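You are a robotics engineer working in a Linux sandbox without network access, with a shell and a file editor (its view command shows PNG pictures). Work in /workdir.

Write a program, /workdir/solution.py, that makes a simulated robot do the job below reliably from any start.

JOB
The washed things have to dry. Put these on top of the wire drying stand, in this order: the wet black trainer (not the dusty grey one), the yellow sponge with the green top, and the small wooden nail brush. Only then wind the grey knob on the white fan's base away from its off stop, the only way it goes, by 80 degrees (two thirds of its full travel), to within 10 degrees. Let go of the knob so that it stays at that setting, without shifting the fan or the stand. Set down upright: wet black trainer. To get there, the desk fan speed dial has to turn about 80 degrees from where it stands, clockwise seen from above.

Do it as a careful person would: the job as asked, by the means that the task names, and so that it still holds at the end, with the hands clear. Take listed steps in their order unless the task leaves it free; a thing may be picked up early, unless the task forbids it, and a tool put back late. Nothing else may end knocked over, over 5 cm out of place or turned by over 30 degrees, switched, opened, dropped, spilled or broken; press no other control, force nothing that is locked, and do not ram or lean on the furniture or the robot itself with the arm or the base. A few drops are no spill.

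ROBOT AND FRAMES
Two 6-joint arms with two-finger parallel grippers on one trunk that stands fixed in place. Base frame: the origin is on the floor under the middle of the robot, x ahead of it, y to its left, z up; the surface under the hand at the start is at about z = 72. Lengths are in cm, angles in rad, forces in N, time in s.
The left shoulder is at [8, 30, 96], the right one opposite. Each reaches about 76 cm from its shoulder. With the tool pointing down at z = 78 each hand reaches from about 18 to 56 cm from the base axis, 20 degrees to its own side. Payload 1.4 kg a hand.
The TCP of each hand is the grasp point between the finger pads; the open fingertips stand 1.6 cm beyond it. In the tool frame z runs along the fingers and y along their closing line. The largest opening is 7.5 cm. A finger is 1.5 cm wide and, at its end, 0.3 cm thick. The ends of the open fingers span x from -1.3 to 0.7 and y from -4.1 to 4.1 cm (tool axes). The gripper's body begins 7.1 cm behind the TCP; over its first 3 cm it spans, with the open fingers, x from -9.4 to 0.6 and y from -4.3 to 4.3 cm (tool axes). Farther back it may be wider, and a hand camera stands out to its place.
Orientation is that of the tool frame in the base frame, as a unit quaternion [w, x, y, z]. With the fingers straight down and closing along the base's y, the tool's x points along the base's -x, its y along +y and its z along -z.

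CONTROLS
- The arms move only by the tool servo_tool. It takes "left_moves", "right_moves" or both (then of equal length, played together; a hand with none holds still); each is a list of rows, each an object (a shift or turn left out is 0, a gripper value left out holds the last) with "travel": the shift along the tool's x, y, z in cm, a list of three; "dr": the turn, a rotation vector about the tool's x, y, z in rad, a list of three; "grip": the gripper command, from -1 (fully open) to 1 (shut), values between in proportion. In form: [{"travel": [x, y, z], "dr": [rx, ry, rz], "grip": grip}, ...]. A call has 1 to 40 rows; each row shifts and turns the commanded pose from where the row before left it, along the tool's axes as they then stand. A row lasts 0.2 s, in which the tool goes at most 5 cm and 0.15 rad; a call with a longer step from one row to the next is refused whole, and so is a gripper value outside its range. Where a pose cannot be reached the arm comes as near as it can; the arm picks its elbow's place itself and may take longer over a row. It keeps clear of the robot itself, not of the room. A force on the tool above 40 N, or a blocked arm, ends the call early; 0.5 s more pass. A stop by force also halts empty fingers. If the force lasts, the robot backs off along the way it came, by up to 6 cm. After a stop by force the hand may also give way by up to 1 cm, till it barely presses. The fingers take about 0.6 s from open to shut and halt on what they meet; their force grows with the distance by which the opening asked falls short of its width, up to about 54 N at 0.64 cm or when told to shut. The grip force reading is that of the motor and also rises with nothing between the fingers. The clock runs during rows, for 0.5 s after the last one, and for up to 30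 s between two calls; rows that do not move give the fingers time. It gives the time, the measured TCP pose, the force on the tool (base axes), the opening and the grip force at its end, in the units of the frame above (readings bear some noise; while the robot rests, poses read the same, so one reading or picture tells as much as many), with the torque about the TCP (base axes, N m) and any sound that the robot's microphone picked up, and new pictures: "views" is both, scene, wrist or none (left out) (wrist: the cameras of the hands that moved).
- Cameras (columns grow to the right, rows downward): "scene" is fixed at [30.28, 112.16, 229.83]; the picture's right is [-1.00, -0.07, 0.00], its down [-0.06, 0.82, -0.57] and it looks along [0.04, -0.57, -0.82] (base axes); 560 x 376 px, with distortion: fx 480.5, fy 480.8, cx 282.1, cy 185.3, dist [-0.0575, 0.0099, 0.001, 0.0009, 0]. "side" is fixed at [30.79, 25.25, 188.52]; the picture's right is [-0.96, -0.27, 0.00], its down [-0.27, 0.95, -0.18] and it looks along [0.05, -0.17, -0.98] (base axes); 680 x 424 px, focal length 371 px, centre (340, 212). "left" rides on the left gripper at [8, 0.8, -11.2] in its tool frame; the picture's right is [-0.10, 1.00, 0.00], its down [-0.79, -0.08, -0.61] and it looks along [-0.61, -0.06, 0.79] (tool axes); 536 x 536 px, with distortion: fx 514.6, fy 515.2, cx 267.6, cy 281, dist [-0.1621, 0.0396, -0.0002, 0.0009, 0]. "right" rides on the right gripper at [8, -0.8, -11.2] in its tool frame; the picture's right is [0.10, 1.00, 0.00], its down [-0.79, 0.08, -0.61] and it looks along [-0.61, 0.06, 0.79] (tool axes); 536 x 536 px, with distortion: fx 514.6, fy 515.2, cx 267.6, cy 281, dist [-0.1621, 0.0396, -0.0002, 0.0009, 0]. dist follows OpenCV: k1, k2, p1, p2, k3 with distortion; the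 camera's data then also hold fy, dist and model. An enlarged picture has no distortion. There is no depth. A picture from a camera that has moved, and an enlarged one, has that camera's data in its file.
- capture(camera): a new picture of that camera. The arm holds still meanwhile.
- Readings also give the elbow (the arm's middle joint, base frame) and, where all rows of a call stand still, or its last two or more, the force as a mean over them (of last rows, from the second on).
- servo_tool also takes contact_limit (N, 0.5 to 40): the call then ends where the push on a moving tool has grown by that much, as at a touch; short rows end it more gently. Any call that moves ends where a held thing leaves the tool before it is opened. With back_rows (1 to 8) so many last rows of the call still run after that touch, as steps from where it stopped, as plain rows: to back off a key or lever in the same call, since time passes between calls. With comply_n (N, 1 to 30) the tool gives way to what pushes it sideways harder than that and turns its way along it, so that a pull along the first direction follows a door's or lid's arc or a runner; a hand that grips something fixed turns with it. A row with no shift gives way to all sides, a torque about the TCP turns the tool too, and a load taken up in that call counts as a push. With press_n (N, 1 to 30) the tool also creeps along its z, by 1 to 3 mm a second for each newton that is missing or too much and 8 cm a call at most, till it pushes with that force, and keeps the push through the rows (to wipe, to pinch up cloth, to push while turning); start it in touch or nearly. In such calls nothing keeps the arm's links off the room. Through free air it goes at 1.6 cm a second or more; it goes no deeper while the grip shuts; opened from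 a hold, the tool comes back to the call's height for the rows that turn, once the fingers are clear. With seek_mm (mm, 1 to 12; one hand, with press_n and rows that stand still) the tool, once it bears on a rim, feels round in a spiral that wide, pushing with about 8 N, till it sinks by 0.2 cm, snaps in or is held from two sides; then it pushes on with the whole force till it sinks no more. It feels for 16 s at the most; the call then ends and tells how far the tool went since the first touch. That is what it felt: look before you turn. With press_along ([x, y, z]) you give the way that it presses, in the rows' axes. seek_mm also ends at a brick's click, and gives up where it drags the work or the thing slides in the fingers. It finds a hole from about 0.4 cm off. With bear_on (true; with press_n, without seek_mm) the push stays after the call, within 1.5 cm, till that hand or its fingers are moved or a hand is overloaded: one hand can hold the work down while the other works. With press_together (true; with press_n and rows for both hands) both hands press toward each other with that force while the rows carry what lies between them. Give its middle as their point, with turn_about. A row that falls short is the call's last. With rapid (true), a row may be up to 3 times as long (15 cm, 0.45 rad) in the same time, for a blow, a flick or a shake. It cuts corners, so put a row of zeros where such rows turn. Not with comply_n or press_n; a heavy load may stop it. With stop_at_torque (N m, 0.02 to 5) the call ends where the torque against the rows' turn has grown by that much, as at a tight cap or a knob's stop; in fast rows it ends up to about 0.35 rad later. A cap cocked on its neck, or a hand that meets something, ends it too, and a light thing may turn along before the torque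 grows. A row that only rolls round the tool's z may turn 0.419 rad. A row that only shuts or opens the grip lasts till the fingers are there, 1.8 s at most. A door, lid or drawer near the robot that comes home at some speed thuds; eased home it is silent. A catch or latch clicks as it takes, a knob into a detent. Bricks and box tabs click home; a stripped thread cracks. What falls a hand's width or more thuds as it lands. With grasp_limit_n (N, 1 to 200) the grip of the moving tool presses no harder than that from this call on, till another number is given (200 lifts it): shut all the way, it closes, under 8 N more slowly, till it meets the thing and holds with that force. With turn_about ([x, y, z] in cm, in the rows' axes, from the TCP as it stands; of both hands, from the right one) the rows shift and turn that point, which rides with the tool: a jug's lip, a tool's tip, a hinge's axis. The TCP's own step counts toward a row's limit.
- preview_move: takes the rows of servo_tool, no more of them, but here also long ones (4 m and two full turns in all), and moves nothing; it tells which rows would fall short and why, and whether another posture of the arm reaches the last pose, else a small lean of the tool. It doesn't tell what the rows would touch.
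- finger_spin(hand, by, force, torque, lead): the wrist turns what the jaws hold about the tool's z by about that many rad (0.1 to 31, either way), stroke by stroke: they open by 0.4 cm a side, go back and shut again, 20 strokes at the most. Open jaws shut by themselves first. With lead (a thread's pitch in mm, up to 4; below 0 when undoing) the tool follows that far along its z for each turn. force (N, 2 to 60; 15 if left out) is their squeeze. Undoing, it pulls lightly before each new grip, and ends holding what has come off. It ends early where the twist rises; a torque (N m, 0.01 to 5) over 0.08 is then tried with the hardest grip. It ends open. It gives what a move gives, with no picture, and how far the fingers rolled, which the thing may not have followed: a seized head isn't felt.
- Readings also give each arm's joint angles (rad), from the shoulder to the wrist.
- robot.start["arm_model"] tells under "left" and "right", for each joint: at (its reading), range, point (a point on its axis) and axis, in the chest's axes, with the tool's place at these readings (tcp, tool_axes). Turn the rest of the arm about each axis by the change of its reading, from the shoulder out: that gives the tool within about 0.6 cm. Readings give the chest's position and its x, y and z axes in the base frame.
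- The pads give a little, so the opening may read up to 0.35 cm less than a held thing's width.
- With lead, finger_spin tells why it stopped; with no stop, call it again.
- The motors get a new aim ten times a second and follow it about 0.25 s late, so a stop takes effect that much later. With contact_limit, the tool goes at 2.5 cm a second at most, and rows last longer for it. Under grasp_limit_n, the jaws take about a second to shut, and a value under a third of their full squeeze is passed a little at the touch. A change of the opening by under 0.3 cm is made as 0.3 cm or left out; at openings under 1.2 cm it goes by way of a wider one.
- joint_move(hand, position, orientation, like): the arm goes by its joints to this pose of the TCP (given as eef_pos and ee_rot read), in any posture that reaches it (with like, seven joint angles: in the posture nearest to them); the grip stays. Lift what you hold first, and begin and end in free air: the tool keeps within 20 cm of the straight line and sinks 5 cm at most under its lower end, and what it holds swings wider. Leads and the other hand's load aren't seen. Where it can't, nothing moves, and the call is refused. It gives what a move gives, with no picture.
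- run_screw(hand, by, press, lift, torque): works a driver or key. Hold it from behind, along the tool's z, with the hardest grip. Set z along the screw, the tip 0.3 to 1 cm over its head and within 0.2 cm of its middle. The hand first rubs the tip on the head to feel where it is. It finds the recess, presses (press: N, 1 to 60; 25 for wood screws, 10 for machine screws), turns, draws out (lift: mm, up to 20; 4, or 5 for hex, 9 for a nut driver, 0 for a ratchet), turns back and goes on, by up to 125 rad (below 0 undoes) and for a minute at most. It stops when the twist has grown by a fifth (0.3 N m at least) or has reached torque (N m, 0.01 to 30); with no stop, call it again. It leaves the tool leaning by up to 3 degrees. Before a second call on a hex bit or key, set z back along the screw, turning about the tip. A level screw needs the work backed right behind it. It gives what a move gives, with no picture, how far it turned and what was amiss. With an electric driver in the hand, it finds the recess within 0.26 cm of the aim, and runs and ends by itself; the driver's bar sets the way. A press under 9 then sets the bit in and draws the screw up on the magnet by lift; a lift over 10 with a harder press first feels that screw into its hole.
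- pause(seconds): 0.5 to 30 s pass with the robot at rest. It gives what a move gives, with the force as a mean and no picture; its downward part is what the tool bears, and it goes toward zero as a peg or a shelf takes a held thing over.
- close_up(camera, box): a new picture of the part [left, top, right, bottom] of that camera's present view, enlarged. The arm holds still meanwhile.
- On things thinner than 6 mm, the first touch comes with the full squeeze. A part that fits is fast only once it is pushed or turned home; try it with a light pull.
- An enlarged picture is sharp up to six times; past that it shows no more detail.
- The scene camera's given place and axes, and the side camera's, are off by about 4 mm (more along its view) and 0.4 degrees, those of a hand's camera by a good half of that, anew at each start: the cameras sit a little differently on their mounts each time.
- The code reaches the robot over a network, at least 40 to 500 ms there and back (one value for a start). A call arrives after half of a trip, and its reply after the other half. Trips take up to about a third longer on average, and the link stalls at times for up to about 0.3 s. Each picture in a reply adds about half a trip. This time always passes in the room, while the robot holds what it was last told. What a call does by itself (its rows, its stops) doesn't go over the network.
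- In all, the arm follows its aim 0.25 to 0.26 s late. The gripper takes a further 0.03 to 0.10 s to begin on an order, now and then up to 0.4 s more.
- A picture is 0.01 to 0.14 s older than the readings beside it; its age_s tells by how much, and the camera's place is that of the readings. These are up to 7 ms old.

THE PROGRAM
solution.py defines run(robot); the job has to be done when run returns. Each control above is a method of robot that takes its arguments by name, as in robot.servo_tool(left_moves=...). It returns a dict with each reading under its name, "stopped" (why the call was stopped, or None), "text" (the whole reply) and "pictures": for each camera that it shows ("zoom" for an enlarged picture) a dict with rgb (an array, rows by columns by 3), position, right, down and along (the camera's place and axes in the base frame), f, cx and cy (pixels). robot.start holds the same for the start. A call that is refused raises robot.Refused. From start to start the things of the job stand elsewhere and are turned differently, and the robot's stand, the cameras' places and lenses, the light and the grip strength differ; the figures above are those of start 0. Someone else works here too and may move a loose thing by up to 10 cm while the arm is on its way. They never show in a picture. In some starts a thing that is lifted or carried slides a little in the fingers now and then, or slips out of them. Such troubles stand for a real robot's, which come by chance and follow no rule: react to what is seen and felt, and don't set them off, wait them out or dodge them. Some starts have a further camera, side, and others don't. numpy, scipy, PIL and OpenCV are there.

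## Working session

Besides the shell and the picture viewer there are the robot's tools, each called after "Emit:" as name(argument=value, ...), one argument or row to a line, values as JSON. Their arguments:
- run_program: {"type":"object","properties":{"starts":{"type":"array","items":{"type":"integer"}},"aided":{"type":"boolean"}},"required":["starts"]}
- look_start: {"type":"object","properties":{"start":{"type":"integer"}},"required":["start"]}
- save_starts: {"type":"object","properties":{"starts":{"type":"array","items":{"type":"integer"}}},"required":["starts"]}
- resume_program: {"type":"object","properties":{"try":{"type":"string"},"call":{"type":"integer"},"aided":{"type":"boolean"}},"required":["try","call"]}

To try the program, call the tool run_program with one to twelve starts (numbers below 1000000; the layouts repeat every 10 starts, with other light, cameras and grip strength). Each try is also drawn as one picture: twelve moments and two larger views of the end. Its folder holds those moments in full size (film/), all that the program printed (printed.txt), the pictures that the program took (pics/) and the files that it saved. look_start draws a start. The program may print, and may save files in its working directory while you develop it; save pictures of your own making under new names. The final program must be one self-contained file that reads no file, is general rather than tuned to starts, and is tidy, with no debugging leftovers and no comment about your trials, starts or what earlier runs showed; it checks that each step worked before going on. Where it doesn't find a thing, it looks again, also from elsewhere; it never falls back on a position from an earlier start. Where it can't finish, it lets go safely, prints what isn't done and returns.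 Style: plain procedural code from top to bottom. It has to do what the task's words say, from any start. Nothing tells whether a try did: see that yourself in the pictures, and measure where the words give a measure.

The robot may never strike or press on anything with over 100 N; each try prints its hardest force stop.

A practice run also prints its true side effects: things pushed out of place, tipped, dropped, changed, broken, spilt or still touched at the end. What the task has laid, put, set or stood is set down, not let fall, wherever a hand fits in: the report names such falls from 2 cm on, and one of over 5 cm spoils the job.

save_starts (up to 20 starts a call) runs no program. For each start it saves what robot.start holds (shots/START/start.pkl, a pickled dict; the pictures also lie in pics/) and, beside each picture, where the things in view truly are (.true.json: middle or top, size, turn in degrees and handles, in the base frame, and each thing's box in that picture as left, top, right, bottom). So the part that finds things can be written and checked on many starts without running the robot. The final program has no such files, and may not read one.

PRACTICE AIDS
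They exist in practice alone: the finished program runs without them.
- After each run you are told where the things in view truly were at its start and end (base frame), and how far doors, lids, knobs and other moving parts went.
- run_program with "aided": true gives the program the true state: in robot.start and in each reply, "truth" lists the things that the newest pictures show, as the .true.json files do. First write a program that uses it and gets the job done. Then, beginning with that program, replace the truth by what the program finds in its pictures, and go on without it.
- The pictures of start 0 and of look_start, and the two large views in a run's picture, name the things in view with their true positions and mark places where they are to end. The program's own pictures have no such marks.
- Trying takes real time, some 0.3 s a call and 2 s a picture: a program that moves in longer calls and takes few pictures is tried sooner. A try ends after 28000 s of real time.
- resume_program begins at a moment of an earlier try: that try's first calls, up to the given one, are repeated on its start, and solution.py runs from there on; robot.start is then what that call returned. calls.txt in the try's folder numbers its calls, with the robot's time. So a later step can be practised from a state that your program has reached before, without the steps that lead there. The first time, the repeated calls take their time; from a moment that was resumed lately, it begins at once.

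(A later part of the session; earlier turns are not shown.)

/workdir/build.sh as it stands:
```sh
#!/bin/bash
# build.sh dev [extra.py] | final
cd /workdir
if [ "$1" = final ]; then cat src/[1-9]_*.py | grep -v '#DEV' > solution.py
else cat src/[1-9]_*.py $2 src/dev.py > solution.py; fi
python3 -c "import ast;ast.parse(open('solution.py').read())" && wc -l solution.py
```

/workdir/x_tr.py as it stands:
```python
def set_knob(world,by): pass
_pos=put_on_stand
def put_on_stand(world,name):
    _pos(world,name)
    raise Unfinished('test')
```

View /workdir/runs/076_start1018/film.png

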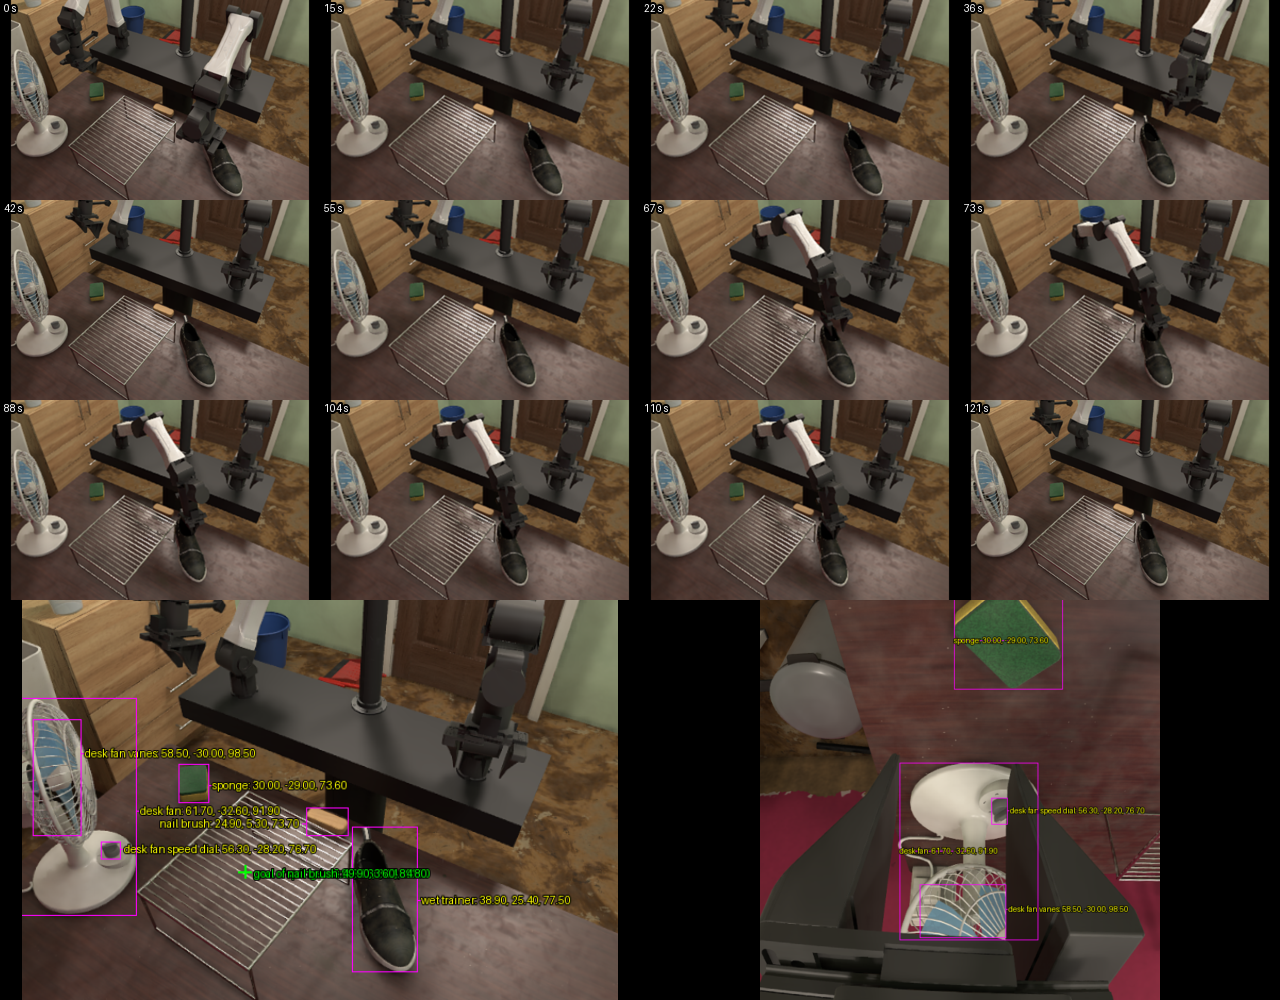

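```bash
cd /workdir && ./build.sh dev x_tr.py
```

```text
1596 solution.py
```

Emit:
run_program(
  starts=[1018],
  aided=true,
)

```text
start 1018: the program ran to its end; ended at 78 s after 41 calls; force stops 0; side effects: none; picture: runs/077_start1018/film.png
truly, at the start (base frame, cm): wet trainer middle [36.9, 36.9, 77.5], turned 47.0 degrees; wire drying stand top [49.9, 3.6, 84.8], turned 176.0 degrees; sponge middle [30.0, -29.0, 73.6]; nail brush middle [24.9, 5.3, 73.7], turned 91.0 degrees; desk fan speed dial middle [56.3, -28.2, 76.7], turned to 0.0 degrees (shut 0.0, open 120.0); wire drying stand middle [49.9, 3.6, 78.4], turned 176.0 degrees; desk fan vanes middle [58.5, -30.0, 98.5], turned to -0.6 degrees (shut 0.0, open 180.0); desk fan middle [61.7, -32.6, 91.9], turned -129.0 degrees
truly, at the end (base frame, cm): wet trainer middle [51.8, 9.6, 90.3], turned -15.0 degrees; wire drying stand top [49.9, 3.6, 84.8], turned 176.0 degrees; sponge middle [30.0, -29.0, 73.6]; nail brush middle [24.9, 5.3, 73.7], turned 91.0 degrees; desk fan speed dial middle [56.3, -28.2, 76.7], turned to 0.0 degrees (shut 0.0, open 120.0); desk fan vanes middle [58.5, -30.0, 98.5], turned to -0.6 degrees (shut 0.0, open 180.0); desk fan middle [61.7, -32.6, 91.9], turned -129.0 degrees
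truly, parts that move: desk fan speed dial turns from 0 (shut) to 120 (open) degrees: 0 at the start, 0 to 0 on the way, 0 at the end; desk fan vanes turns from 0 (shut) to 180 (open) degrees: -0.6 at the start, -0.6 to -0.6 on the way, -0.6 at the end
Not done: trainer on the stand, sponge on the stand, brush on the stand, knob set (test).
```

```bash
cd /workdir && grep -E "plan|truth|path" runs/077_start1018/log.txt | cut -c1-160 | head -12; cat > x_res0.py <<'EOF'
_run0=run
def run(robot):
    st=robot.start
    st['pictures']={c:robot.capture(camera=c)['pictures'][c] for c in('scene','side')}
    _run0(robot)
EOF
cat x_tr.py x_res0.py > v/x.py; ./build.sh dev v/x.py
```

```text
   path 21.4 32.7 100.0 9.5 0.1 15.3 > 23.5 22.1 99.8 -15.4 0.1 8.4 > 26.2 9.1 99.5 -46.0 0.0 0.0
   path 23.0 23.0 99.8 -13.2 -0.1 8.8 > 21.1 32.3 100.0 8.4 0.0 14.5 > 21.0 33.0 100.0 10.0 0.0 15.0
== plan trainer ('left', '32.8 30.4 77.8 43.7 -8.0 28.0', '4.4', '->', '45.7 8.0 90.6 -21.4 -8.0 28.0', '12.2')
   path 21.3 33.0 99.7 10.8 0.5 14.8 > 24.3 32.1 96.1 19.1 -3.8 19.1 > 30.0 29.3 86.2 43.7 -8.0 28.0
      truth wet trainer [34.5, 36.9, 80.9] 48.0 4 
      truth wet trainer [35.6, 37.1, 82.1] 48.0 2 
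   path 41.3 20.2 97.7 6.1 -7.8 27.4 > 41.5 19.7 97.8 4.9 -7.9 27.7 > 45.7 8.0 97.8 -21.4 -8.0 28.0
      truth wet trainer [51.9, 9.3, 96.9] -16.0 5 
      truth wet trainer [52.1, 9.2, 91.2] -16.0 6 
      truth wet trainer [52.1, 9.1, 90.7] -16.0 6 
      truth wet trainer [52.0, 9.2, 90.9] -16.0 6 
      truth wet trainer [51.8, 9.6, 90.3] -15.0 0 
1601 solution.py
```

```bash
cd /workdir && ls && cat src/4_plan.py
```

```text
base.py
brush.pkl
bset.pkl
bset.py
bset2.pkl
bset2.py
build.sh
calib0.py
calib1.py
dv.py
e1.py
e2.py
ed_tidy.py
exp.py
fit_trainer.py
kn.sh
lg.sh
mc.py
mc2.py
mc3.py
mc4.py
mc5.py
o1.txt
o2.txt
ov.py
ph.sh
pics
runs
sheet.py
shots
sl.py
sm.sh
solution.py
src
src_v14
src_v20
src_v23
src_v31
src_v32
src_v33
src_v34
src_v35
src_v36
src_v37
src_v38
src_v39
start0
sub.py
sw.py
t1.py
t10.py
t11.py
t12.py
t13.py
t14.py
t15.py
t16.py
t17.py
t18.py
t19.py
t2.py
t20.py
t21.py
t22.py
t23.py
t24.py
t25.py
t26.py
t27.py
t28.py
t3.py
t30.py
t31.py
t32.py
t33.py
t34.py
t35.py
t36.py
t37.py
t38.py
t39.py
t4.py
t40.py
t41.py
t42.py
t43.py
t44.py
t45.py
t5.py
t6.py
t7.py
t8.py
t9.py
tg.py
tones.pkl
trainer_fit.pkl
unused.py
v
x_cling.py
x_idle.py
x_knob.py
x_lat.py
x_noside.py
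x_prev.py
x_res.py
x_res0.py
x_roll.py
x_slip.py
x_slipb.py
x_sponge.py
x_t.py
x_tilt.py
x_tr.py
# ---------------------------------------------------------------- planning

# Heights over a grip: where the hand arrives, turns straight down and is lined up.
HOVER, LOW, OVER = 8.5, 5.2, 3.8
# How far a thing may slide down in the fingers.
SAG = {"trainer": 3.5, "sponge": 1.0, "brush": 1.0}
# Hand poses before the knob: distance back from it, height over the table, lean in degrees.
KNOB_GRIP = (0.45, 5.05, 65)
KNOB_ABOVE = (1.2, 5.6, 65)
KNOB_ENTRY = (3.6, 6.6, 64)
KNOB_NEAR = (5.0, 8.5, 45)
KNOB_FAR = (10.0, 12.5, 20)
# In tool axes: a hand's camera, and the direction in which the fingers hide least from it.
HAND_CAMERA = np.array([8.0, 0, -11.2])
CLEAR_SIGHT = np.array([-0.47, 0, 0.88])


def outermost(name):
    """A few points of the model that span nearly all of it."""
    reaches = CORNERS[name] / np.ptp(CORNERS[name], axis=0) @ block(*[(-1, 0, 1)] * 3).T
    return CORNERS[name][np.unique(reaches.argmax(0))]


def solids_of(name, place):
    if name == "stand":
        # Fingertips may go a little way under its top, between the legs and over their rails.
        ends, sides = ([14.7, 15.3], [-14.7, -15.3]), ([12.2, 12.8], [-12.2, -12.8])
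        core = np.vstack([block([-15.3, 15.3], [-12.8, 12.8], [12.2, 12.8]),
                          block([-11, 11], [-8.5, 8.5], [0])])
        legs = [block(xs, ys, [0, 12.8]) for xs in ends for ys in sides]
        rails = [block(xs, [-12.8, 12.8], [0, 0.5]) for xs in ends]
        return [apply(place, solid) for solid in [core, *legs, *rails]]
    if name == "fan":
        return [apply(place, part) for _, part in MODELS[name]]
    return [apply(place, outermost(name) * [1, 1, 1.2 if name == "trainer" else 1])]


def gap_meter(solids):
    """A function that gives the distance from points to the nearest of these convex solids."""
    faces = [np.unique(ConvexHull(solid).equations.round(3), axis=0) for solid in solids]

    def gap(points):
        columns = points.reshape(-1, 3).T
        gaps = [(planes[:, :3] @ columns + planes[:, 3:]).max(0) for planes in faces]
        return np.min(gaps, 0).reshape(points.shape[:-1])
    return gap


def obstacles(world, without=()):
    return gap_meter([TRUNK_ZONE] + [solid for name, place in world.places.items()
                                     if name not in without for solid in solids_of(name, place)])


def ball_gaps(gap, stations, balls):
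    """Gap of each of the hand's balls at each station, to the obstacles and to the table."""
    points = stations[:, None, :3] + balls[:, :3] @ tool_axes(stations).transpose(0, 2, 1)
    return gap(points) - balls[:, 3], points[..., 2] - TABLE_Z - balls[:, 3]


def arm_gaps(gap, hand, stations):
    links, spare = arm_posture(hand, stations)
    return gap(links[:, :5]) - 4.0, spare


def room(gap, hand, stations, balls):
    """The least gap between the obstacles and the hand or arm along a list of stations.

    Each entry of the list may also hold many stations: the result then holds as many gaps.
    """
    flat = np.reshape(stations, (-1, 6))
    gaps = np.hstack([ball_gaps(gap, flat, balls)[0], arm_gaps(gap, hand, flat)[0]])
    return gaps.min(1).reshape(np.shape(stations)[:-1]).min(0)


def load_balls(grip, sag=0.0):
    """The held thing, in tool axes, as balls of no size."""
    points = apply(grip.in_hand, outermost(grip.name)) - sag * UP @ tool_axes(grip.aligned)
    return np.pad(points, [(0, 0), (0, 1)])


def plan_path(world, hand, goal, balls, without=()):
    """Stations from where the hand is to the goal, by way of two points that keep it clear."""
    start, gap = station(world, hand), obstacles(world, without)

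    def shortfalls(path):
        to_things, to_table = ball_gaps(gap, path, balls)
        to_arm, spare = arm_gaps(gap, hand, path)
        gaps = np.hstack([np.minimum(to_things, to_table + 1), to_arm, 2 + spare[:, None]])
        wanted = np.minimum(3.5, np.linspace(gaps[0], gaps[-1], len(path)).clip(0.5) + 1)
        return (wanted - gaps).clip(0), gaps[1:-1].min()

    def path_by(vias):
        legs = [start, *vias, goal]
        return np.vstack([np.linspace(a, b, 9)[:-1] for a, b in zip(legs, legs[1:])] + [goal])

    def merit(vias):
        path = path_by(vias)
        length = np.linalg.norm(np.diff(path, axis=0) * [1, 1, 1, 15, 40, 25], axis=1).sum()
        return -(shortfalls(path)[0].max(1) ** 2).sum() - 0.05 * length

    top = max(start[2], goal[2])
    tries = [np.array([raised(a, top + rise - a[2]) for a in np.linspace(start, goal, 11)[picks]])
             for rise in (0, 5, 10, 16) for picks in ([0, 10], [3, 7], [0, 5], [5, 10])]
    vias = max(tries, key=merit)
    leaning = 0 if world.held else 0.2
    change, _ = climb(lambda x: merit(vias + x.reshape(2, 6)), [4, 4, 4, 0.3, 0, leaning] * 2, 300)
    vias = vias + change.reshape(2, 6)
    if shortfalls(route([start, *vias, goal], 1.0))[1] < -0.5:
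        return None
    return [*vias, goal]


def trainer_grips(place):
    """One finger goes inside the collar. Both are rolled to match its wall, which leans inward."""
    leans, twists = (3, 12, 22, 28, 34, 40), range(-20, 21, 10)
    for side, way, lean, twist in product((1, -1), (1, -1), leans, twists):
        heading = wrap(bearing(place[:3, 1] * side * way) - np.pi / 2)
        point = apply(place, [-5.45, 2.5 * side, 5.8]) - 0.075 * (32 - lean) * unit(heading)
        aligned = np.array([*point, heading, way * 8 * DEG, lean * DEG])
        yield SimpleNamespace(
            kind=(side, way, lean), station=aligned + [0, 0, 0, twist * DEG, 0, 0], aligned=aligned,
            width=0.9, opening=4.4, vaults=False, merit=-abs(lean - 27) / 15 - abs(twist) / 10)


def block_grips(name, place):
    """Grips across a block; in a tight place twisted, rolled aside or near its end.

    It may be set down with a little more or less lean, since it then swings level in the fingers.
    What lies on its side is held by the fingertips. What is upside down can make a vault
    if it is held by its near end with much lean.
    """
    corners = TOE_CAP if name == "trainer" else CORNERS[name]
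    heights = apply(place, corners)[:, 2]
    middle = apply(place, (corners.min(0) + corners.max(0)) / 2)
    tilts = (0, -14, 14) if is_upright(place) else [0]
    if is_upside_down(place):
        middle[2], backs = heights.min() + 1.9, (0, 2.6)
    else:
        depth = 1.5 if is_upright(place) else 0.5
        middle[2], backs = max(heights.min() + 2.3, heights.max() - depth), (0, 1.5, 3)
    for axis, width in zip(place[:3, :3].T, np.ptp(corners, axis=0)):
        if abs(axis[2]) > 0.7 or width > OPEN - 1:
            continue
        opening = min(OPEN, width + 2.6)
        twists = (0, -15, 15) if opening < OPEN else [0]
        rolls = (0, -15, 15, -28, 28) if opening < OPEN else (0, -18, 18)
        for way, lean, back, twist, roll, tilt in product(
                (1, -1), range(0, 50, 7), backs, twists, rolls, tilts):
            heading = wrap(bearing(axis * way) - np.pi / 2)
            square = np.array([*(middle - back * unit(heading)), heading, 0, lean * DEG])
            lower_finger = (opening / 2 + 0.3) * np.sin(abs(roll) * DEG)
            vaults = is_upside_down(place) and back > 0 and lean > 40 and not roll
            yield SimpleNamespace(
                kind=lean + tilt, width=width, opening=opening, vaults=vaults,
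                station=backed(square + np.array([0, 0, 0, twist, roll, 0]) * DEG,
                               max(0, lower_finger - 0.65)),
                aligned=square + np.array([0, 0, 0, 0, roll / 2, tilt]) * DEG,
                merit=(lean / 6 if vaults else -((lean - 23) / 15) ** 2 - back ** 2 / 8)
                - abs(twist) / 10 - abs(roll) / 7 - abs(tilt) / 7)


def clear_grips(world, name, without=()):
    """The grips that a hand can reach and has room for, best first; of each kind only the best.

    Closing fingers turn the thing into line with them: it is then held as from "aligned".
    """
    place, gap, best = world.places[name], obstacles(world, (name, *without)), {}
    by_collar = name == "trainer" and is_upright(place)
    grips = list(trainer_grips(place) if by_collar else block_grips(name, place))
    descents = np.array([backed(grip.station, height)
                         for height in (0, 2.5, LOW, HOVER) for grip in grips])
    balls = hand_balls(max(grip.opening for grip in grips))
    to_hand = ball_gaps(gap, descents, balls)[0].min(1)
    by_trunk = ball_gaps(gap_meter([TRUNK_ZONE]), descents[:len(grips)], balls)[0].min(1) < 0
    for hand in SHOULDERS:
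        to_arm, spares = arm_gaps(gap, hand, descents)
        clears = np.minimum(to_hand, to_arm.min(1)).reshape(4, -1).min(0)
        for grip, clear, spare, tight in zip(grips, clears, spares.reshape(4, -1).min(0), by_trunk):
            merit = grip.merit + 0.5 * min(spare, 3) + min(clear, 3) + 3 * min(clear - 1.5, 0)
            merit -= 5 * (tight + sum(distance(grip.station, at) < 2 for at in world.failed[hand]))
            in_reach = spare > 0.5 and np.linalg.norm(grip.station[:3] - SHOULDERS[hand]) < 66
            rival = best.get((hand, grip.kind))
            if clear > -0.7 and in_reach and (not rival or merit > rival.merit):
                best[hand, grip.kind] = SimpleNamespace(**{
                    **vars(grip), "name": name, "hand": hand, "merit": merit, "clear": clear,
                    "in_hand": np.linalg.inv(tool_place(grip.aligned)) @ place})
    return sorted(best.values(), key=lambda grip: -grip.merit)[:16]


def spots_for(world, grips):
    """Ways to set a thing on the stand from these grips: the best for each place and direction."""
    name, stand = grips[0].name, world.places["stand"]
    grid = apply(stand, block(np.arange(-13.5, 14, 1.5), np.arange(-12, 13, 1.5), [0]))
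    # Margins to the stand's edge: the least and an ample one for the rim, the least for the middle.
    least, ample, central = (-5, 1.0, 5) if name == "trainer" else (0, 2.5, 2.5)
    knob_hand = np.vstack([apply(tool_place(at), hand_balls(OPEN)[:, :3])
                           for at in knob_stations(world.places["fan"])])
    found = []
    for grip in grips:
        headings = bearing(stand[:3, 3] - SHOULDERS[grip.hand]) + np.arange(-80, 81, 10) * DEG
        spots = np.array([[*point, heading, *grip.aligned[4:]]
                          for point, heading in product(grid, headings)])
        points = load_balls(grip)[:, :3] @ tool_axes(spots).transpose(0, 2, 1)
        spots[:, 2] = STAND_Z - points[..., 2].min(1)
        points += spots[:, None, :3]
        inside, middles = stand_margin(world, points).min(1), points.mean(1)
        spare = np.minimum(arm_posture(grip.hand, spots)[1],
                           arm_posture(grip.hand, raised(spots, SAG[name] + 4))[1])
        wires_crossed = np.ptp(points @ stand[:3, 0], axis=1) / 1.5
        to_knob_hand = np.linalg.norm(middles[:, None] - knob_hand, axis=-1).min(1)
        merits = (grip.merit + 2 * np.minimum(inside, ample) + np.minimum(spare, 2)
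                  + np.minimum(wires_crossed, 4) + np.minimum(to_knob_hand - 11, 0))
        for later in THINGS[THINGS.index(name) + 1:]:
            # Leave room over what still lies on the table, in case that is moved toward the stand.
            apart = np.linalg.norm((points - world.places[later][:3, 3])[..., :2], axis=-1).min(1)
            merits += (0.25 if name == "trainer" else 0.1) * np.minimum(apart - 18, 0)
        usable = (inside > least) & (stand_margin(world, middles) > central) & (spare > 0.7)
        for i in np.flatnonzero(usable):
            cell = (*(middles[i, :2] // 2.8), spots[i, 3] // (30 * DEG))
            found.append((merits[i], cell, grip, spots[i]))

    gap, best = obstacles(world, (name, "stand")), {}
    for merit, cell, grip, spot in sorted(found, key=lambda entry: -entry[0]):
        if cell not in best:
            balls = np.vstack([hand_balls(release_opening(grip)), load_balls(grip)])
            way_out = np.array([spot, backed(spot, LOW), backed(spot, HOVER)])
            clear = room(gap, grip.hand, way_out, balls)
            best[cell] = clear > 0.7 and SimpleNamespace(
                grip=grip, station=spot, place=tool_place(spot) @ grip.in_hand,
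                merit=merit + crowding(clear),
                balls=np.vstack([np.column_stack([apply(tool_place(at), balls[:, :3]), balls[:, 3]])
                                 for at in (spot, way_out[2], grip.station)]))
    return list(filter(None, best.values()))


def release_opening(grip):
    return min(grip.opening, grip.width + (3.5 if grip.name == "trainer" else 1.5))


def crowding(gap):
    return np.minimum(gap - 3, 0) - 20 * (gap < 0.7)


def plan_spot(world, grips):
    """Choose a grip and a spot on the stand that also leave room for the things still to come."""
    first = THINGS.index(grips[0].name)
    choices = [spots_for(world, grips)]
    if not choices[0]:
        return None
    for later in range(first + 1, len(THINGS)):
        grips = clear_grips(world, THINGS[later], without=THINGS[first:later])
        choices.append(grips and spots_for(world, grips))
    choices = list(filter(None, choices))

    def conflicts(earlier, later):
        gap = gap_meter(solids_of(earlier[0].grip.name, np.eye(4)))
        balls = np.array([spot.balls for spot in later], np.float32)
        return np.array([crowding((gap(apply(np.linalg.inv(spot.place), balls[..., :3]))
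                                   - balls[..., 3]).min(1)) for spot in earlier])

    merits = [np.array([spot.merit for spot in spots]) for spots in choices]
    if len(choices) == 2:
        merits[0] += (conflicts(*choices) + merits[1]).max(1)
    if len(choices) == 3:
        rest = conflicts(*choices[1:]) + merits[1][:, None] + merits[2]
        merits[0] += [(rest + second[:, None] + third).max() for second, third in
                      zip(conflicts(choices[0], choices[1]), conflicts(choices[0], choices[2]))]
    return choices[0][merits[0].argmax()]


def vault(start):
    """Stations that swing the hand over the lower end of what it holds, till that lies flat."""
    x, y, z, heading, roll, lean = start.T
    radius = z - TABLE_Z - 0.6
    return [np.stack([x + radius * np.sin(angle) * np.cos(heading),
                      y + radius * np.sin(angle) * np.sin(heading),
                      TABLE_Z + 2.2 + (radius - 2.2) * np.cos(angle),
                      heading, roll, lean * np.cos(0.75 * angle)], -1)
            for angle in np.array([0, 20, 45, 70, 90]) * DEG]


def plan_righting(world, grips):
    """Choose a grip and a free spot on the table, for what can't go on the stand as it lies.

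    From its side it is rolled over an edge, from upside down it is stood on end for a vault.
    Otherwise it is only brought to where there is more room, a small thing toward the other hand.
    """
    name, found = grips[0].name, []
    gap = obstacles(world, [name])
    for grip in grips:
        rise = (tool_place(grip.aligned) @ grip.in_hand)[2, 2]
        rolls = (70, -70, 77, -77, 84, -84) if name == "trainer" else (60, -60)
        turns = product(rolls if abs(rise) < 0.8 else [0], [-98 * grip.vaults])
        spots = np.array([[x, y, 0, heading * DEG, roll * DEG, grip.aligned[5] + pitch * DEG]
                          for x, y, heading, (roll, pitch) in product(
                              range(34, 60, 5), range(-35, 50, 5), range(-120, 121, 20), turns)])
        axes = tool_axes(spots)
        points = spots[:, None, :3] + load_balls(grip)[:, :3] @ axes.transpose(0, 2, 1)
        spots[:, 2] = TABLE_Z - points[..., 2].min(1)
        drawn_out = spots - np.pad(9 * axes[..., 2], [(0, 0), (0, 3)])
        ways = np.array([raised(spots, 8), *(vault(spots) if grip.vaults else [spots, drawn_out])])
        spare = np.min([arm_posture(grip.hand, way)[1] for way in ways], 0)
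        gains = axes[:, 2] @ grip.in_hand[:3, 2] - rise
        picks = (spare > 0.7) & (gains > -0.3) & within(points, (31, 66), (-38, 55)).all(1)
        if picks.any():
            balls = np.vstack([hand_balls(release_opening(grip)), load_balls(grip)])
            clear = room(gap, grip.hand, ways[:, picks], balls)
            askew = abs(wrap(spots[:, 3] - bearing(spots[:, :3] - SHOULDERS[grip.hand])))
            merits = (grip.merit + np.minimum(spare, 3) - 3 * askew
                      + gains * (30 if name == "trainer" else 8))[picks]
            merits += 0.7 * np.minimum(clear, 9)
            if rise > 0.8 and name != "trainer":
                merits -= 0.2 * spots[picks, 1] * np.sign(SHOULDERS[grip.hand][1])
            found += [SimpleNamespace(grip=grip, station=spot, merit=merit)
                      for spot, merit in zip(spots[picks][clear > 2], merits[clear > 2])]
    return max(found, key=lambda spot: spot.merit, default=None)


def plan_outlook(world, point):
    """A hand and a station from which its camera has this point well in view."""
    gap, best, best_merit = obstacles(world), None, -np.inf
    for hand, lean, away, swing in product(SHOULDERS, (-15, 0, 15, 30), (44, 38, 32), (0, -30, 30)):
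        at = np.array([0, 0, 0, bearing(point - SHOULDERS[hand]) + swing * DEG, 0, lean * DEG])
        at[:3] = point - apply(tool_place(at), HAND_CAMERA + away * CLEAR_SIGHT)
        merit = away / 4 - lean / 15 - abs(swing) / 30
        if (merit > best_merit and at[0] < 42 and at[2] > STAND_Z + 6
                and arm_posture(hand, at[None])[1] > 1
                and room(gap, hand, at[None], hand_balls(OPEN)) > 3):
            best, best_merit = (hand, at), merit
    return best


def knob_station(fan, back, height, lean, swing=0.0):
    """The hand before the knob, pointing at it from so many degrees of swing off the fan's axis."""
    spot = KNOB - back * unit(swing * DEG) + height * UP
    return station_of(fan @ tool_place(np.array([*spot, swing * DEG, 0, lean * DEG])))


def knob_stations(fan):
    return [knob_station(fan, *KNOB_GRIP, swing) for swing in (-12, 12)] + [
        knob_station(fan, *KNOB_NEAR), knob_station(fan, *KNOB_FAR)]
```

```bash
cd /workdir && cat src/6_job.py
```

```text
# ---------------------------------------------------------------- the three things

SQUEEZE = {"trainer": 200, "sponge": 6, "brush": 10}
ALONG_TOP = (0.4, 0.7, 0, 0, 0, 0.05)  # Steps of a fit from close by that keeps a thing's height.


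def withdraw(world, grip, opening):
    """Open the fingers and lift them off a thing.

    The sponge may catch on a tip and come along: shutting the fingers tells, and frees it.
    """
    hand = grip.hand
    for _ in range(3):
        set_fingers(world, hand, opening)
        at = station(world, hand)
        move(world, hand, [backed(at, 4.4)], 0.8)
        if grip.name != "sponge":
            break
        if set_fingers(world, hand, 0, grasp_limit_n=SQUEEZE["sponge"]) < 0.3:
            break
        press_down(world, hand, LOW)
        ease_off(world, hand)
    set_fingers(world, hand, opening)
    move(world, hand, [backed(at, LOW), backed(at, HOVER)], 0.8)


def still_held(world):
    """Whether the thing is still between the fingers; if it is gone, note where it was lost."""
    held = world.held
    if (world.readings[held.hand + "_grip_width"] > 0.6 * held.width
            or set_fingers(world, held.hand, 0) > 0.25):
        return True
    world.places[held.name] = tool_place(station(world, held.hand)) @ held.in_hand
    world.places[held.name][2, 3] = TABLE_Z
    world.held = None
    return False


def sideways_error(world, grip, target, on_thing):
    """From just over a thing, see how far aside the target lies; None if the thing isn't seen."""
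    name, hand, picture = grip.name, grip.hand, snap(world, grip.hand)
    steps = (0.3, 0.3, 0.4, 0, 0, 0.05)
    place, quality = fit_near(world, name, world.places[name], [picture], steps)
    if quality < FAIR:
        return None
    view = make_view(world, picture, station(world, hand)[:3], 6.5, 400)
    across = tool_axes(target)[:, 1]
    goal = (place @ on_thing)[:3, 3] - camera_error(world, hand, view, "open fingers")
    log('   centre off %.2f'%((goal - target[:3]) @ across)) #DEV
    return (target[:3] - goal) @ across * across


def come_down(world, grip, misses):
    """Bring the open fingers round the thing, looking on the way; return the station reached.

    Return None if the thing isn't seen near its place, or the hand is held up. After misses the
    hand's camera is trusted further, since a thing that fell may rest on another one.
    """
    name, hand, target = grip.name, grip.hand, grip.station
    on_thing = np.linalg.inv(world.places[name]) @ tool_place(target)
    doubt = min(misses, 3) + (2.4 if name == "trainer" else 3.5)
    rise = 0.6 + min(misses, 3) * (1.0 if name == "trainer" else 0.3)
    set_fingers(world, hand, OPEN)
    if not travel(world, hand, backed(target, HOVER), slack=0.8):
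        return None
    for height, steps in ((HOVER, (1, 1, 0.6, 0, 0, 0.1)), (LOW, ALONG_TOP)):
        if height == LOW:
            move(world, hand, [backed(target, LOW + 0.6)], 1.0)
            move(world, hand, [backed(target, LOW)], 1.0)
        if look_again(world, name, hand, steps) > doubt:
            return None
        target = station_of(world.places[name] @ on_thing)
        swing = 0.07 * max(grip.clear, 0.7)
        target[2] = grip.station[2] + np.clip(target[2] - grip.station[2], 0, rise)
        target[3] = grip.station[3] + np.clip(wrap(target[3] - grip.station[3]), -swing, swing)
    set_fingers(world, hand, grip.opening)
    barely_fits, across = grip.opening == OPEN, tool_axes(target)[:, 1]
    for _ in range(5):
        # Coming down the same way each time, the joints lag the same, so the correction holds.
        move(world, hand, [backed(target, height) for height in (OVER + 2.8, LOW, OVER)], 1.0)
        error = sideways_error(world, grip, target, on_thing) if barely_fits else 0
        if error is None:
            return None
        target[:3] -= error
        aside = (station(world, hand) - backed(target, OVER))[:3] @ across
        log('   aside %.2f'%aside) #DEV
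        if abs(aside) < (0.15 if barely_fits else 0.4):
            break
    stopped = follow(world, hand, [backed(target, OVER), target], 0.8, contact_limit=14)
    bearing_on = stopped or world.readings[hand + "_wrist_force"][2] >= 7
    if not bearing_on and station(world, hand)[2] > target[2] + 0.5:
        move(world, hand, [target], 0.8, contact_limit=14)
    log('   target',_st(target)) #DEV
    arrived = np.linalg.norm((station(world, hand) - target)[:3]) <= 1.5
    if arrived and barely_fits:
        arrived = look_again(world, name, hand, (0.3, 0.3, 0.4, 0, 0, 0), 0.22) < np.inf
    if not arrived:
        world.handled.add(name)  # A finger may have tipped it.
        return None
    return target


def let_go(world):
    held, world.held = world.held, None
    world.places[held.name] = tool_place(station(world, held.hand)) @ held.in_hand
    withdraw(world, held, release_opening(held))


def pick_up(world, grip, misses):
    """Take the thing and lift it a little; return whether it is held."""
    name, hand = grip.name, grip.hand
    target = come_down(world, grip, misses)
    if target is not None:
        width = set_fingers(world, hand, 0, grasp_limit_n=min(20, SQUEEZE[name]))
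        if width > 0.3:
            world.handled.add(name)
        if SQUEEZE[name] > 20:
            width = set_fingers(world, hand, 0, grasp_limit_n=SQUEEZE[name])
        if 0.55 * grip.width < width < grip.width + 0.9:
            world.held = grip
            del world.places[name]
            reach(world, hand, [backed(target, LOW)], 1.0, slack=1.0)
            if still_held(world):
                if world.readings[hand + "_grip_width"] > 0.75 * width or misses > 2:
                    return True
                # It has slid down to the fingertips: put it back and take it anew.
                press_down(world, hand, LOW + 2)
                ease_off(world, hand)
                let_go(world)
                return False
    world.failed[hand].append(grip.station)
    withdraw(world, grip, max(grip.opening, world.readings[hand + "_grip_width"]))
    return False


def turn_over(world, spot):
    """Set the held thing down on the table so that it comes to lie the right way up."""
    held, height = world.held, SAG[world.held.name] + 3.7
    arrived = travel(world, held.hand, raised(spot.station, height), slack=0.8)
    if not still_held(world):
        return
    press_down(world, held.hand, 30)
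    if arrived and held.vaults:
        # It stands on end now. Take it anew near its top, and so lightly that it can swivel.
        log('   on end',_st(station(world, held.hand)),'planned',_st(spot.station)) #DEV
        ease_off(world, held.hand)
        set_fingers(world, held.hand, held.width + 0.6)
        reach(world, held.hand, [spot.station], 0.8)
        if set_fingers(world, held.hand, 0, grasp_limit_n=4) > 1:
            move(world, held.hand, vault(spot.station), 0.7, contact_limit=25)
    let_go(world)


def set_on_stand(world, spot):
    """Carry the held thing over its spot, lower it by feel and let go; return whether it did."""
    held = world.held
    height = SAG[held.name] + 3.7
    for _ in range(4):
        arrived = travel(world, held.hand, raised(spot.station, height), slack=0.8)
        if not still_held(world):
            return False
        if check_on(world, "stand") and arrived:
            press_down(world, held.hand, height + 2.5)
            if held.name == "trainer" and station(world, held.hand)[2] > spot.station[2] + 2.5:
                # Only its toe may be down. Held loosely, it swings level.
                log('   loosen %.1f'%(station(world, held.hand)[2] - spot.station[2])) #DEV
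                set_fingers(world, held.hand, 0, grasp_limit_n=8)
                press_down(world, held.hand, height + 2.5)
                set_fingers(world, held.hand, 0, grasp_limit_n=SQUEEZE["trainer"])
            if not still_held(world):
                return False
            if -2.5 < station(world, held.hand)[2] - spot.station[2] < height - 1:
                ease_off(world, held.hand)
                let_go(world)
                world.places[held.name] = spot.place
                return True
            move(world, held.hand, [raised(spot.station, height + 1.5)], 1.0)
        spot = plan_spot(world, [held])
        if not spot:
            break
    raise Unfinished(f"no clear spot was reached with the {held.name}")


def is_on_stand(world, name):
    place = world.places[name]
    middle = middle_of(name, place)
    return middle[2] > STAND_Z and stand_margin(world, middle) > 1 and is_upright(place)


def put_on_stand(world, name):
    """Go on till the thing has been set down on the stand and is seen to lie there, upright."""
    misses = 0
    for _ in range(12):
        grips = clear_grips(world, name)
        on_stand = grips and is_upright(world.places[name]) and plan_spot(world, grips)
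        spot = on_stand or grips and plan_righting(world, grips)
        taken = spot and pick_up(world, spot.grip, misses)
        if taken and not on_stand:
            turn_over(world, spot)
            find(world, [name])
        elif taken and set_on_stand(world, spot):
            # Seen from the fixed cameras, the trainer may hide the small things.
            seen = name != "trainer" and look_again(world, name, spot.grip.hand, ALONG_TOP) < 3.5
            park(world)
            if look_again(world, name, least=0.22) == np.inf and not seen:
                find(world, [name])
            if is_on_stand(world, name):
                return
        else:
            misses += 1
            if misses > 2:
                world.handled.add(name)
            find(world, [name], fixed=misses % 3 != 0)
    raise Unfinished(f"the {name} could not be taken, or did not stay on the stand")


# ---------------------------------------------------------------- the knob

def knob_place(fan, angle):
    return fan @ place_at(KNOB, turn(-UP * angle * DEG))


def face_knob(world, outlook):
    """Go to an outlook before the knob; return whether the hand got there."""
    return any(travel(world, "right", knob_station(world.places["fan"], *outlook, swing), slack=0.6)
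               for swing in (0, 10, -10))


def look_at_fan(world, least):
    """Fit the fan's foot with the right hand's camera; return how far off it was, if it is seen."""
    fan, steps = world.places["fan"], (1, 1, 1.5, 0.04, 0.04, 0.1)
    place, quality = fit_near(world, "foot", fan, [snap(world, "right")], steps)
    if quality < least:
        return np.inf
    world.places["fan"] = place
    return np.linalg.norm(apply(place, KNOB) - apply(fan, KNOB))


def read_knob(world, expected):
    """The knob's angle in degrees, clockwise from pointing at the fan's stem."""
    for _ in range(4):
        moved = look_at_fan(world, GOOD) if face_knob(world, KNOB_FAR) else np.inf
        if moved == np.inf:
            find(world, ["fan"])
        if moved > 2.5:
            continue
        fan = world.places["fan"]
        guesses = [knob_place(fan, expected + off) for off in (0, -25, 25, -50)]
        centre = middle_of("knob", guesses[0])
        view = make_view(world, snap(world, "right", centre, 4), centre, VIEW_RADII["knob"], 400)
        knob, quality = fit(world, [view], "knob", guesses, (0.3, 0.3, 0.6, 0, 0, 0.2))
        if quality > GOOD:
            return -bearing((np.linalg.inv(fan) @ knob)[:3, 0]) / DEG
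    raise Unfinished("the knob's setting cannot be seen")


def sight_knob(world, angle):
    """See the knob and the fingertips in one picture, which cancels the camera's own error.

    Return the fan's place as the hand has to take it, or None if the knob isn't there.
    """
    fan = world.places["fan"]
    guess = knob_place(fan, angle)
    centre = middle_of("knob", guess)
    view = make_view(world, snap(world, "right", centre, 5.5), centre, 4.4, 400)
    view.valid[:] = True
    knob, _ = fit(world, [view], "profile", [guess], (0.3, 0.3, 0.4, 0, 0, 0))
    shift = (knob - guess)[:3, 3] - camera_error(world, "right", view, "fingers")
    log('   sight',(shift@fan[:3,:3]).round(2),'dark %.2f'%grade_of(view, ["dark"])[paint(view, "profile", knob) > 0].mean()) #DEV
    if grade_of(view, ["dark"])[paint(view, "profile", knob) > 0].mean() < 0.2:
        return None
    return place_at(shift, np.eye(3)) @ fan


def wind_knob(world, angle, goal):
    """Turn the knob from one angle to about another.

    The fan's cage hangs over the knob, so the hand comes in low and turns it in short strokes.
    """
    hand, gap = "right", obstacles(world, without=("fan",))

    def at(pose, swing):
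        return knob_station(world.places["fan"], *pose, swing)

    def clearance(swing):
        stations = np.array([at(KNOB_GRIP, swing), at(KNOB_ENTRY, swing)])
        return min(2.0, room(gap, hand, stations, hand_balls(KNOB_OPENING))) - abs(swing) / 30

    middle = max((0, 4, -4), key=lambda swing: min(clearance(swing - 10), clearance(swing + 10)))
    entry = max((middle, middle + 8, middle - 8), key=clearance)
    strokes = int(np.ceil(abs(goal - angle) / 21))
    sweep = (goal - angle) / strokes + np.sign(goal - angle)  # The soft joints lose a little of it.
    set_fingers(world, hand, KNOB_OPENING)
    fan = None if reach(world, hand, [at(KNOB_ENTRY, entry)], 1.2) else sight_knob(world, angle)
    if fan is not None:
        world.places["fan"] = fan
        stroke = [at(KNOB_GRIP, middle + share * sweep) for share in np.linspace(0.5, -0.5, 5)]
        stopped = (reach(world, hand, [at(KNOB_ABOVE, entry)], 0.5)
                   or reach(world, hand, stroke[:1], 0.5))
        for left in reversed(range(strokes)):
            if stopped or not 2.5 < set_fingers(world, hand, 0, grasp_limit_n=7) < 3.7:
                break
            stopped = follow(world, hand, stroke, 0.7)
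            set_fingers(world, hand, KNOB_OPENING)
            if left and not stopped:
                stopped = follow(world, hand, stroke[::-1], 1.0)
                if np.linalg.norm((station(world, hand) - stroke[0])[:3]) > 0.4:
                    stopped = move(world, hand, stroke[:1], 0.5)
        set_fingers(world, hand, KNOB_OPENING)
        move(world, hand, [at(KNOB_ABOVE, entry), at(KNOB_ENTRY, entry)], 0.8)
    move(world, hand, [at(KNOB_NEAR, 0)], 1.2)
    set_fingers(world, hand, OPEN)


def set_knob(world, by):
    set_fingers(world, "right", OPEN)
    angle = read_knob(world, 0)
    goal = angle + by
    for tolerance in (4, 4, 5, 5, 6, 7):
        if face_knob(world, KNOB_NEAR) and not 1.5 < look_at_fan(world, FAIR) < np.inf:
            wind_knob(world, angle, goal)
        angle = read_knob(world, goal)
        if abs(goal - angle) < tolerance:
            return
    raise Unfinished(f"the knob stands {abs(goal - angle):.0f} degrees off its setting")


# ---------------------------------------------------------------- the job

def run(robot):
    world = SimpleNamespace(robot=robot, readings=robot.start, places={}, held=None,
                            handled=set(), failed={hand: [] for hand in SHOULDERS})
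    to_do = [f"{name} on the stand" for name in THINGS] + ["knob set"]
    try:
        for hand in PARKED:
            move(world, hand, [raised(station(world, hand), 7), PARKED[hand]])
        find(world, ["fan", "stand", *THINGS])
        for name in THINGS:
            put_on_stand(world, name)
            to_do.pop(0)
        for name in THINGS:
            if not check_on(world, name) and not is_on_stand(world, name):
                to_do.insert(0, f"{name} on the stand")
                put_on_stand(world, name)
                to_do.pop(0)
        set_knob(world, 80)
        print("Done: trainer, sponge and brush are on the stand, and the knob is set.")
    except (Unfinished, robot.Refused) as reason:
        print(f"Not done: {', '.join(to_do)} ({reason}).")
    if world.held:
        press_down(world, world.held.hand, 30)
        ease_off(world, world.held.hand)
        let_go(world)
    park(world)
```

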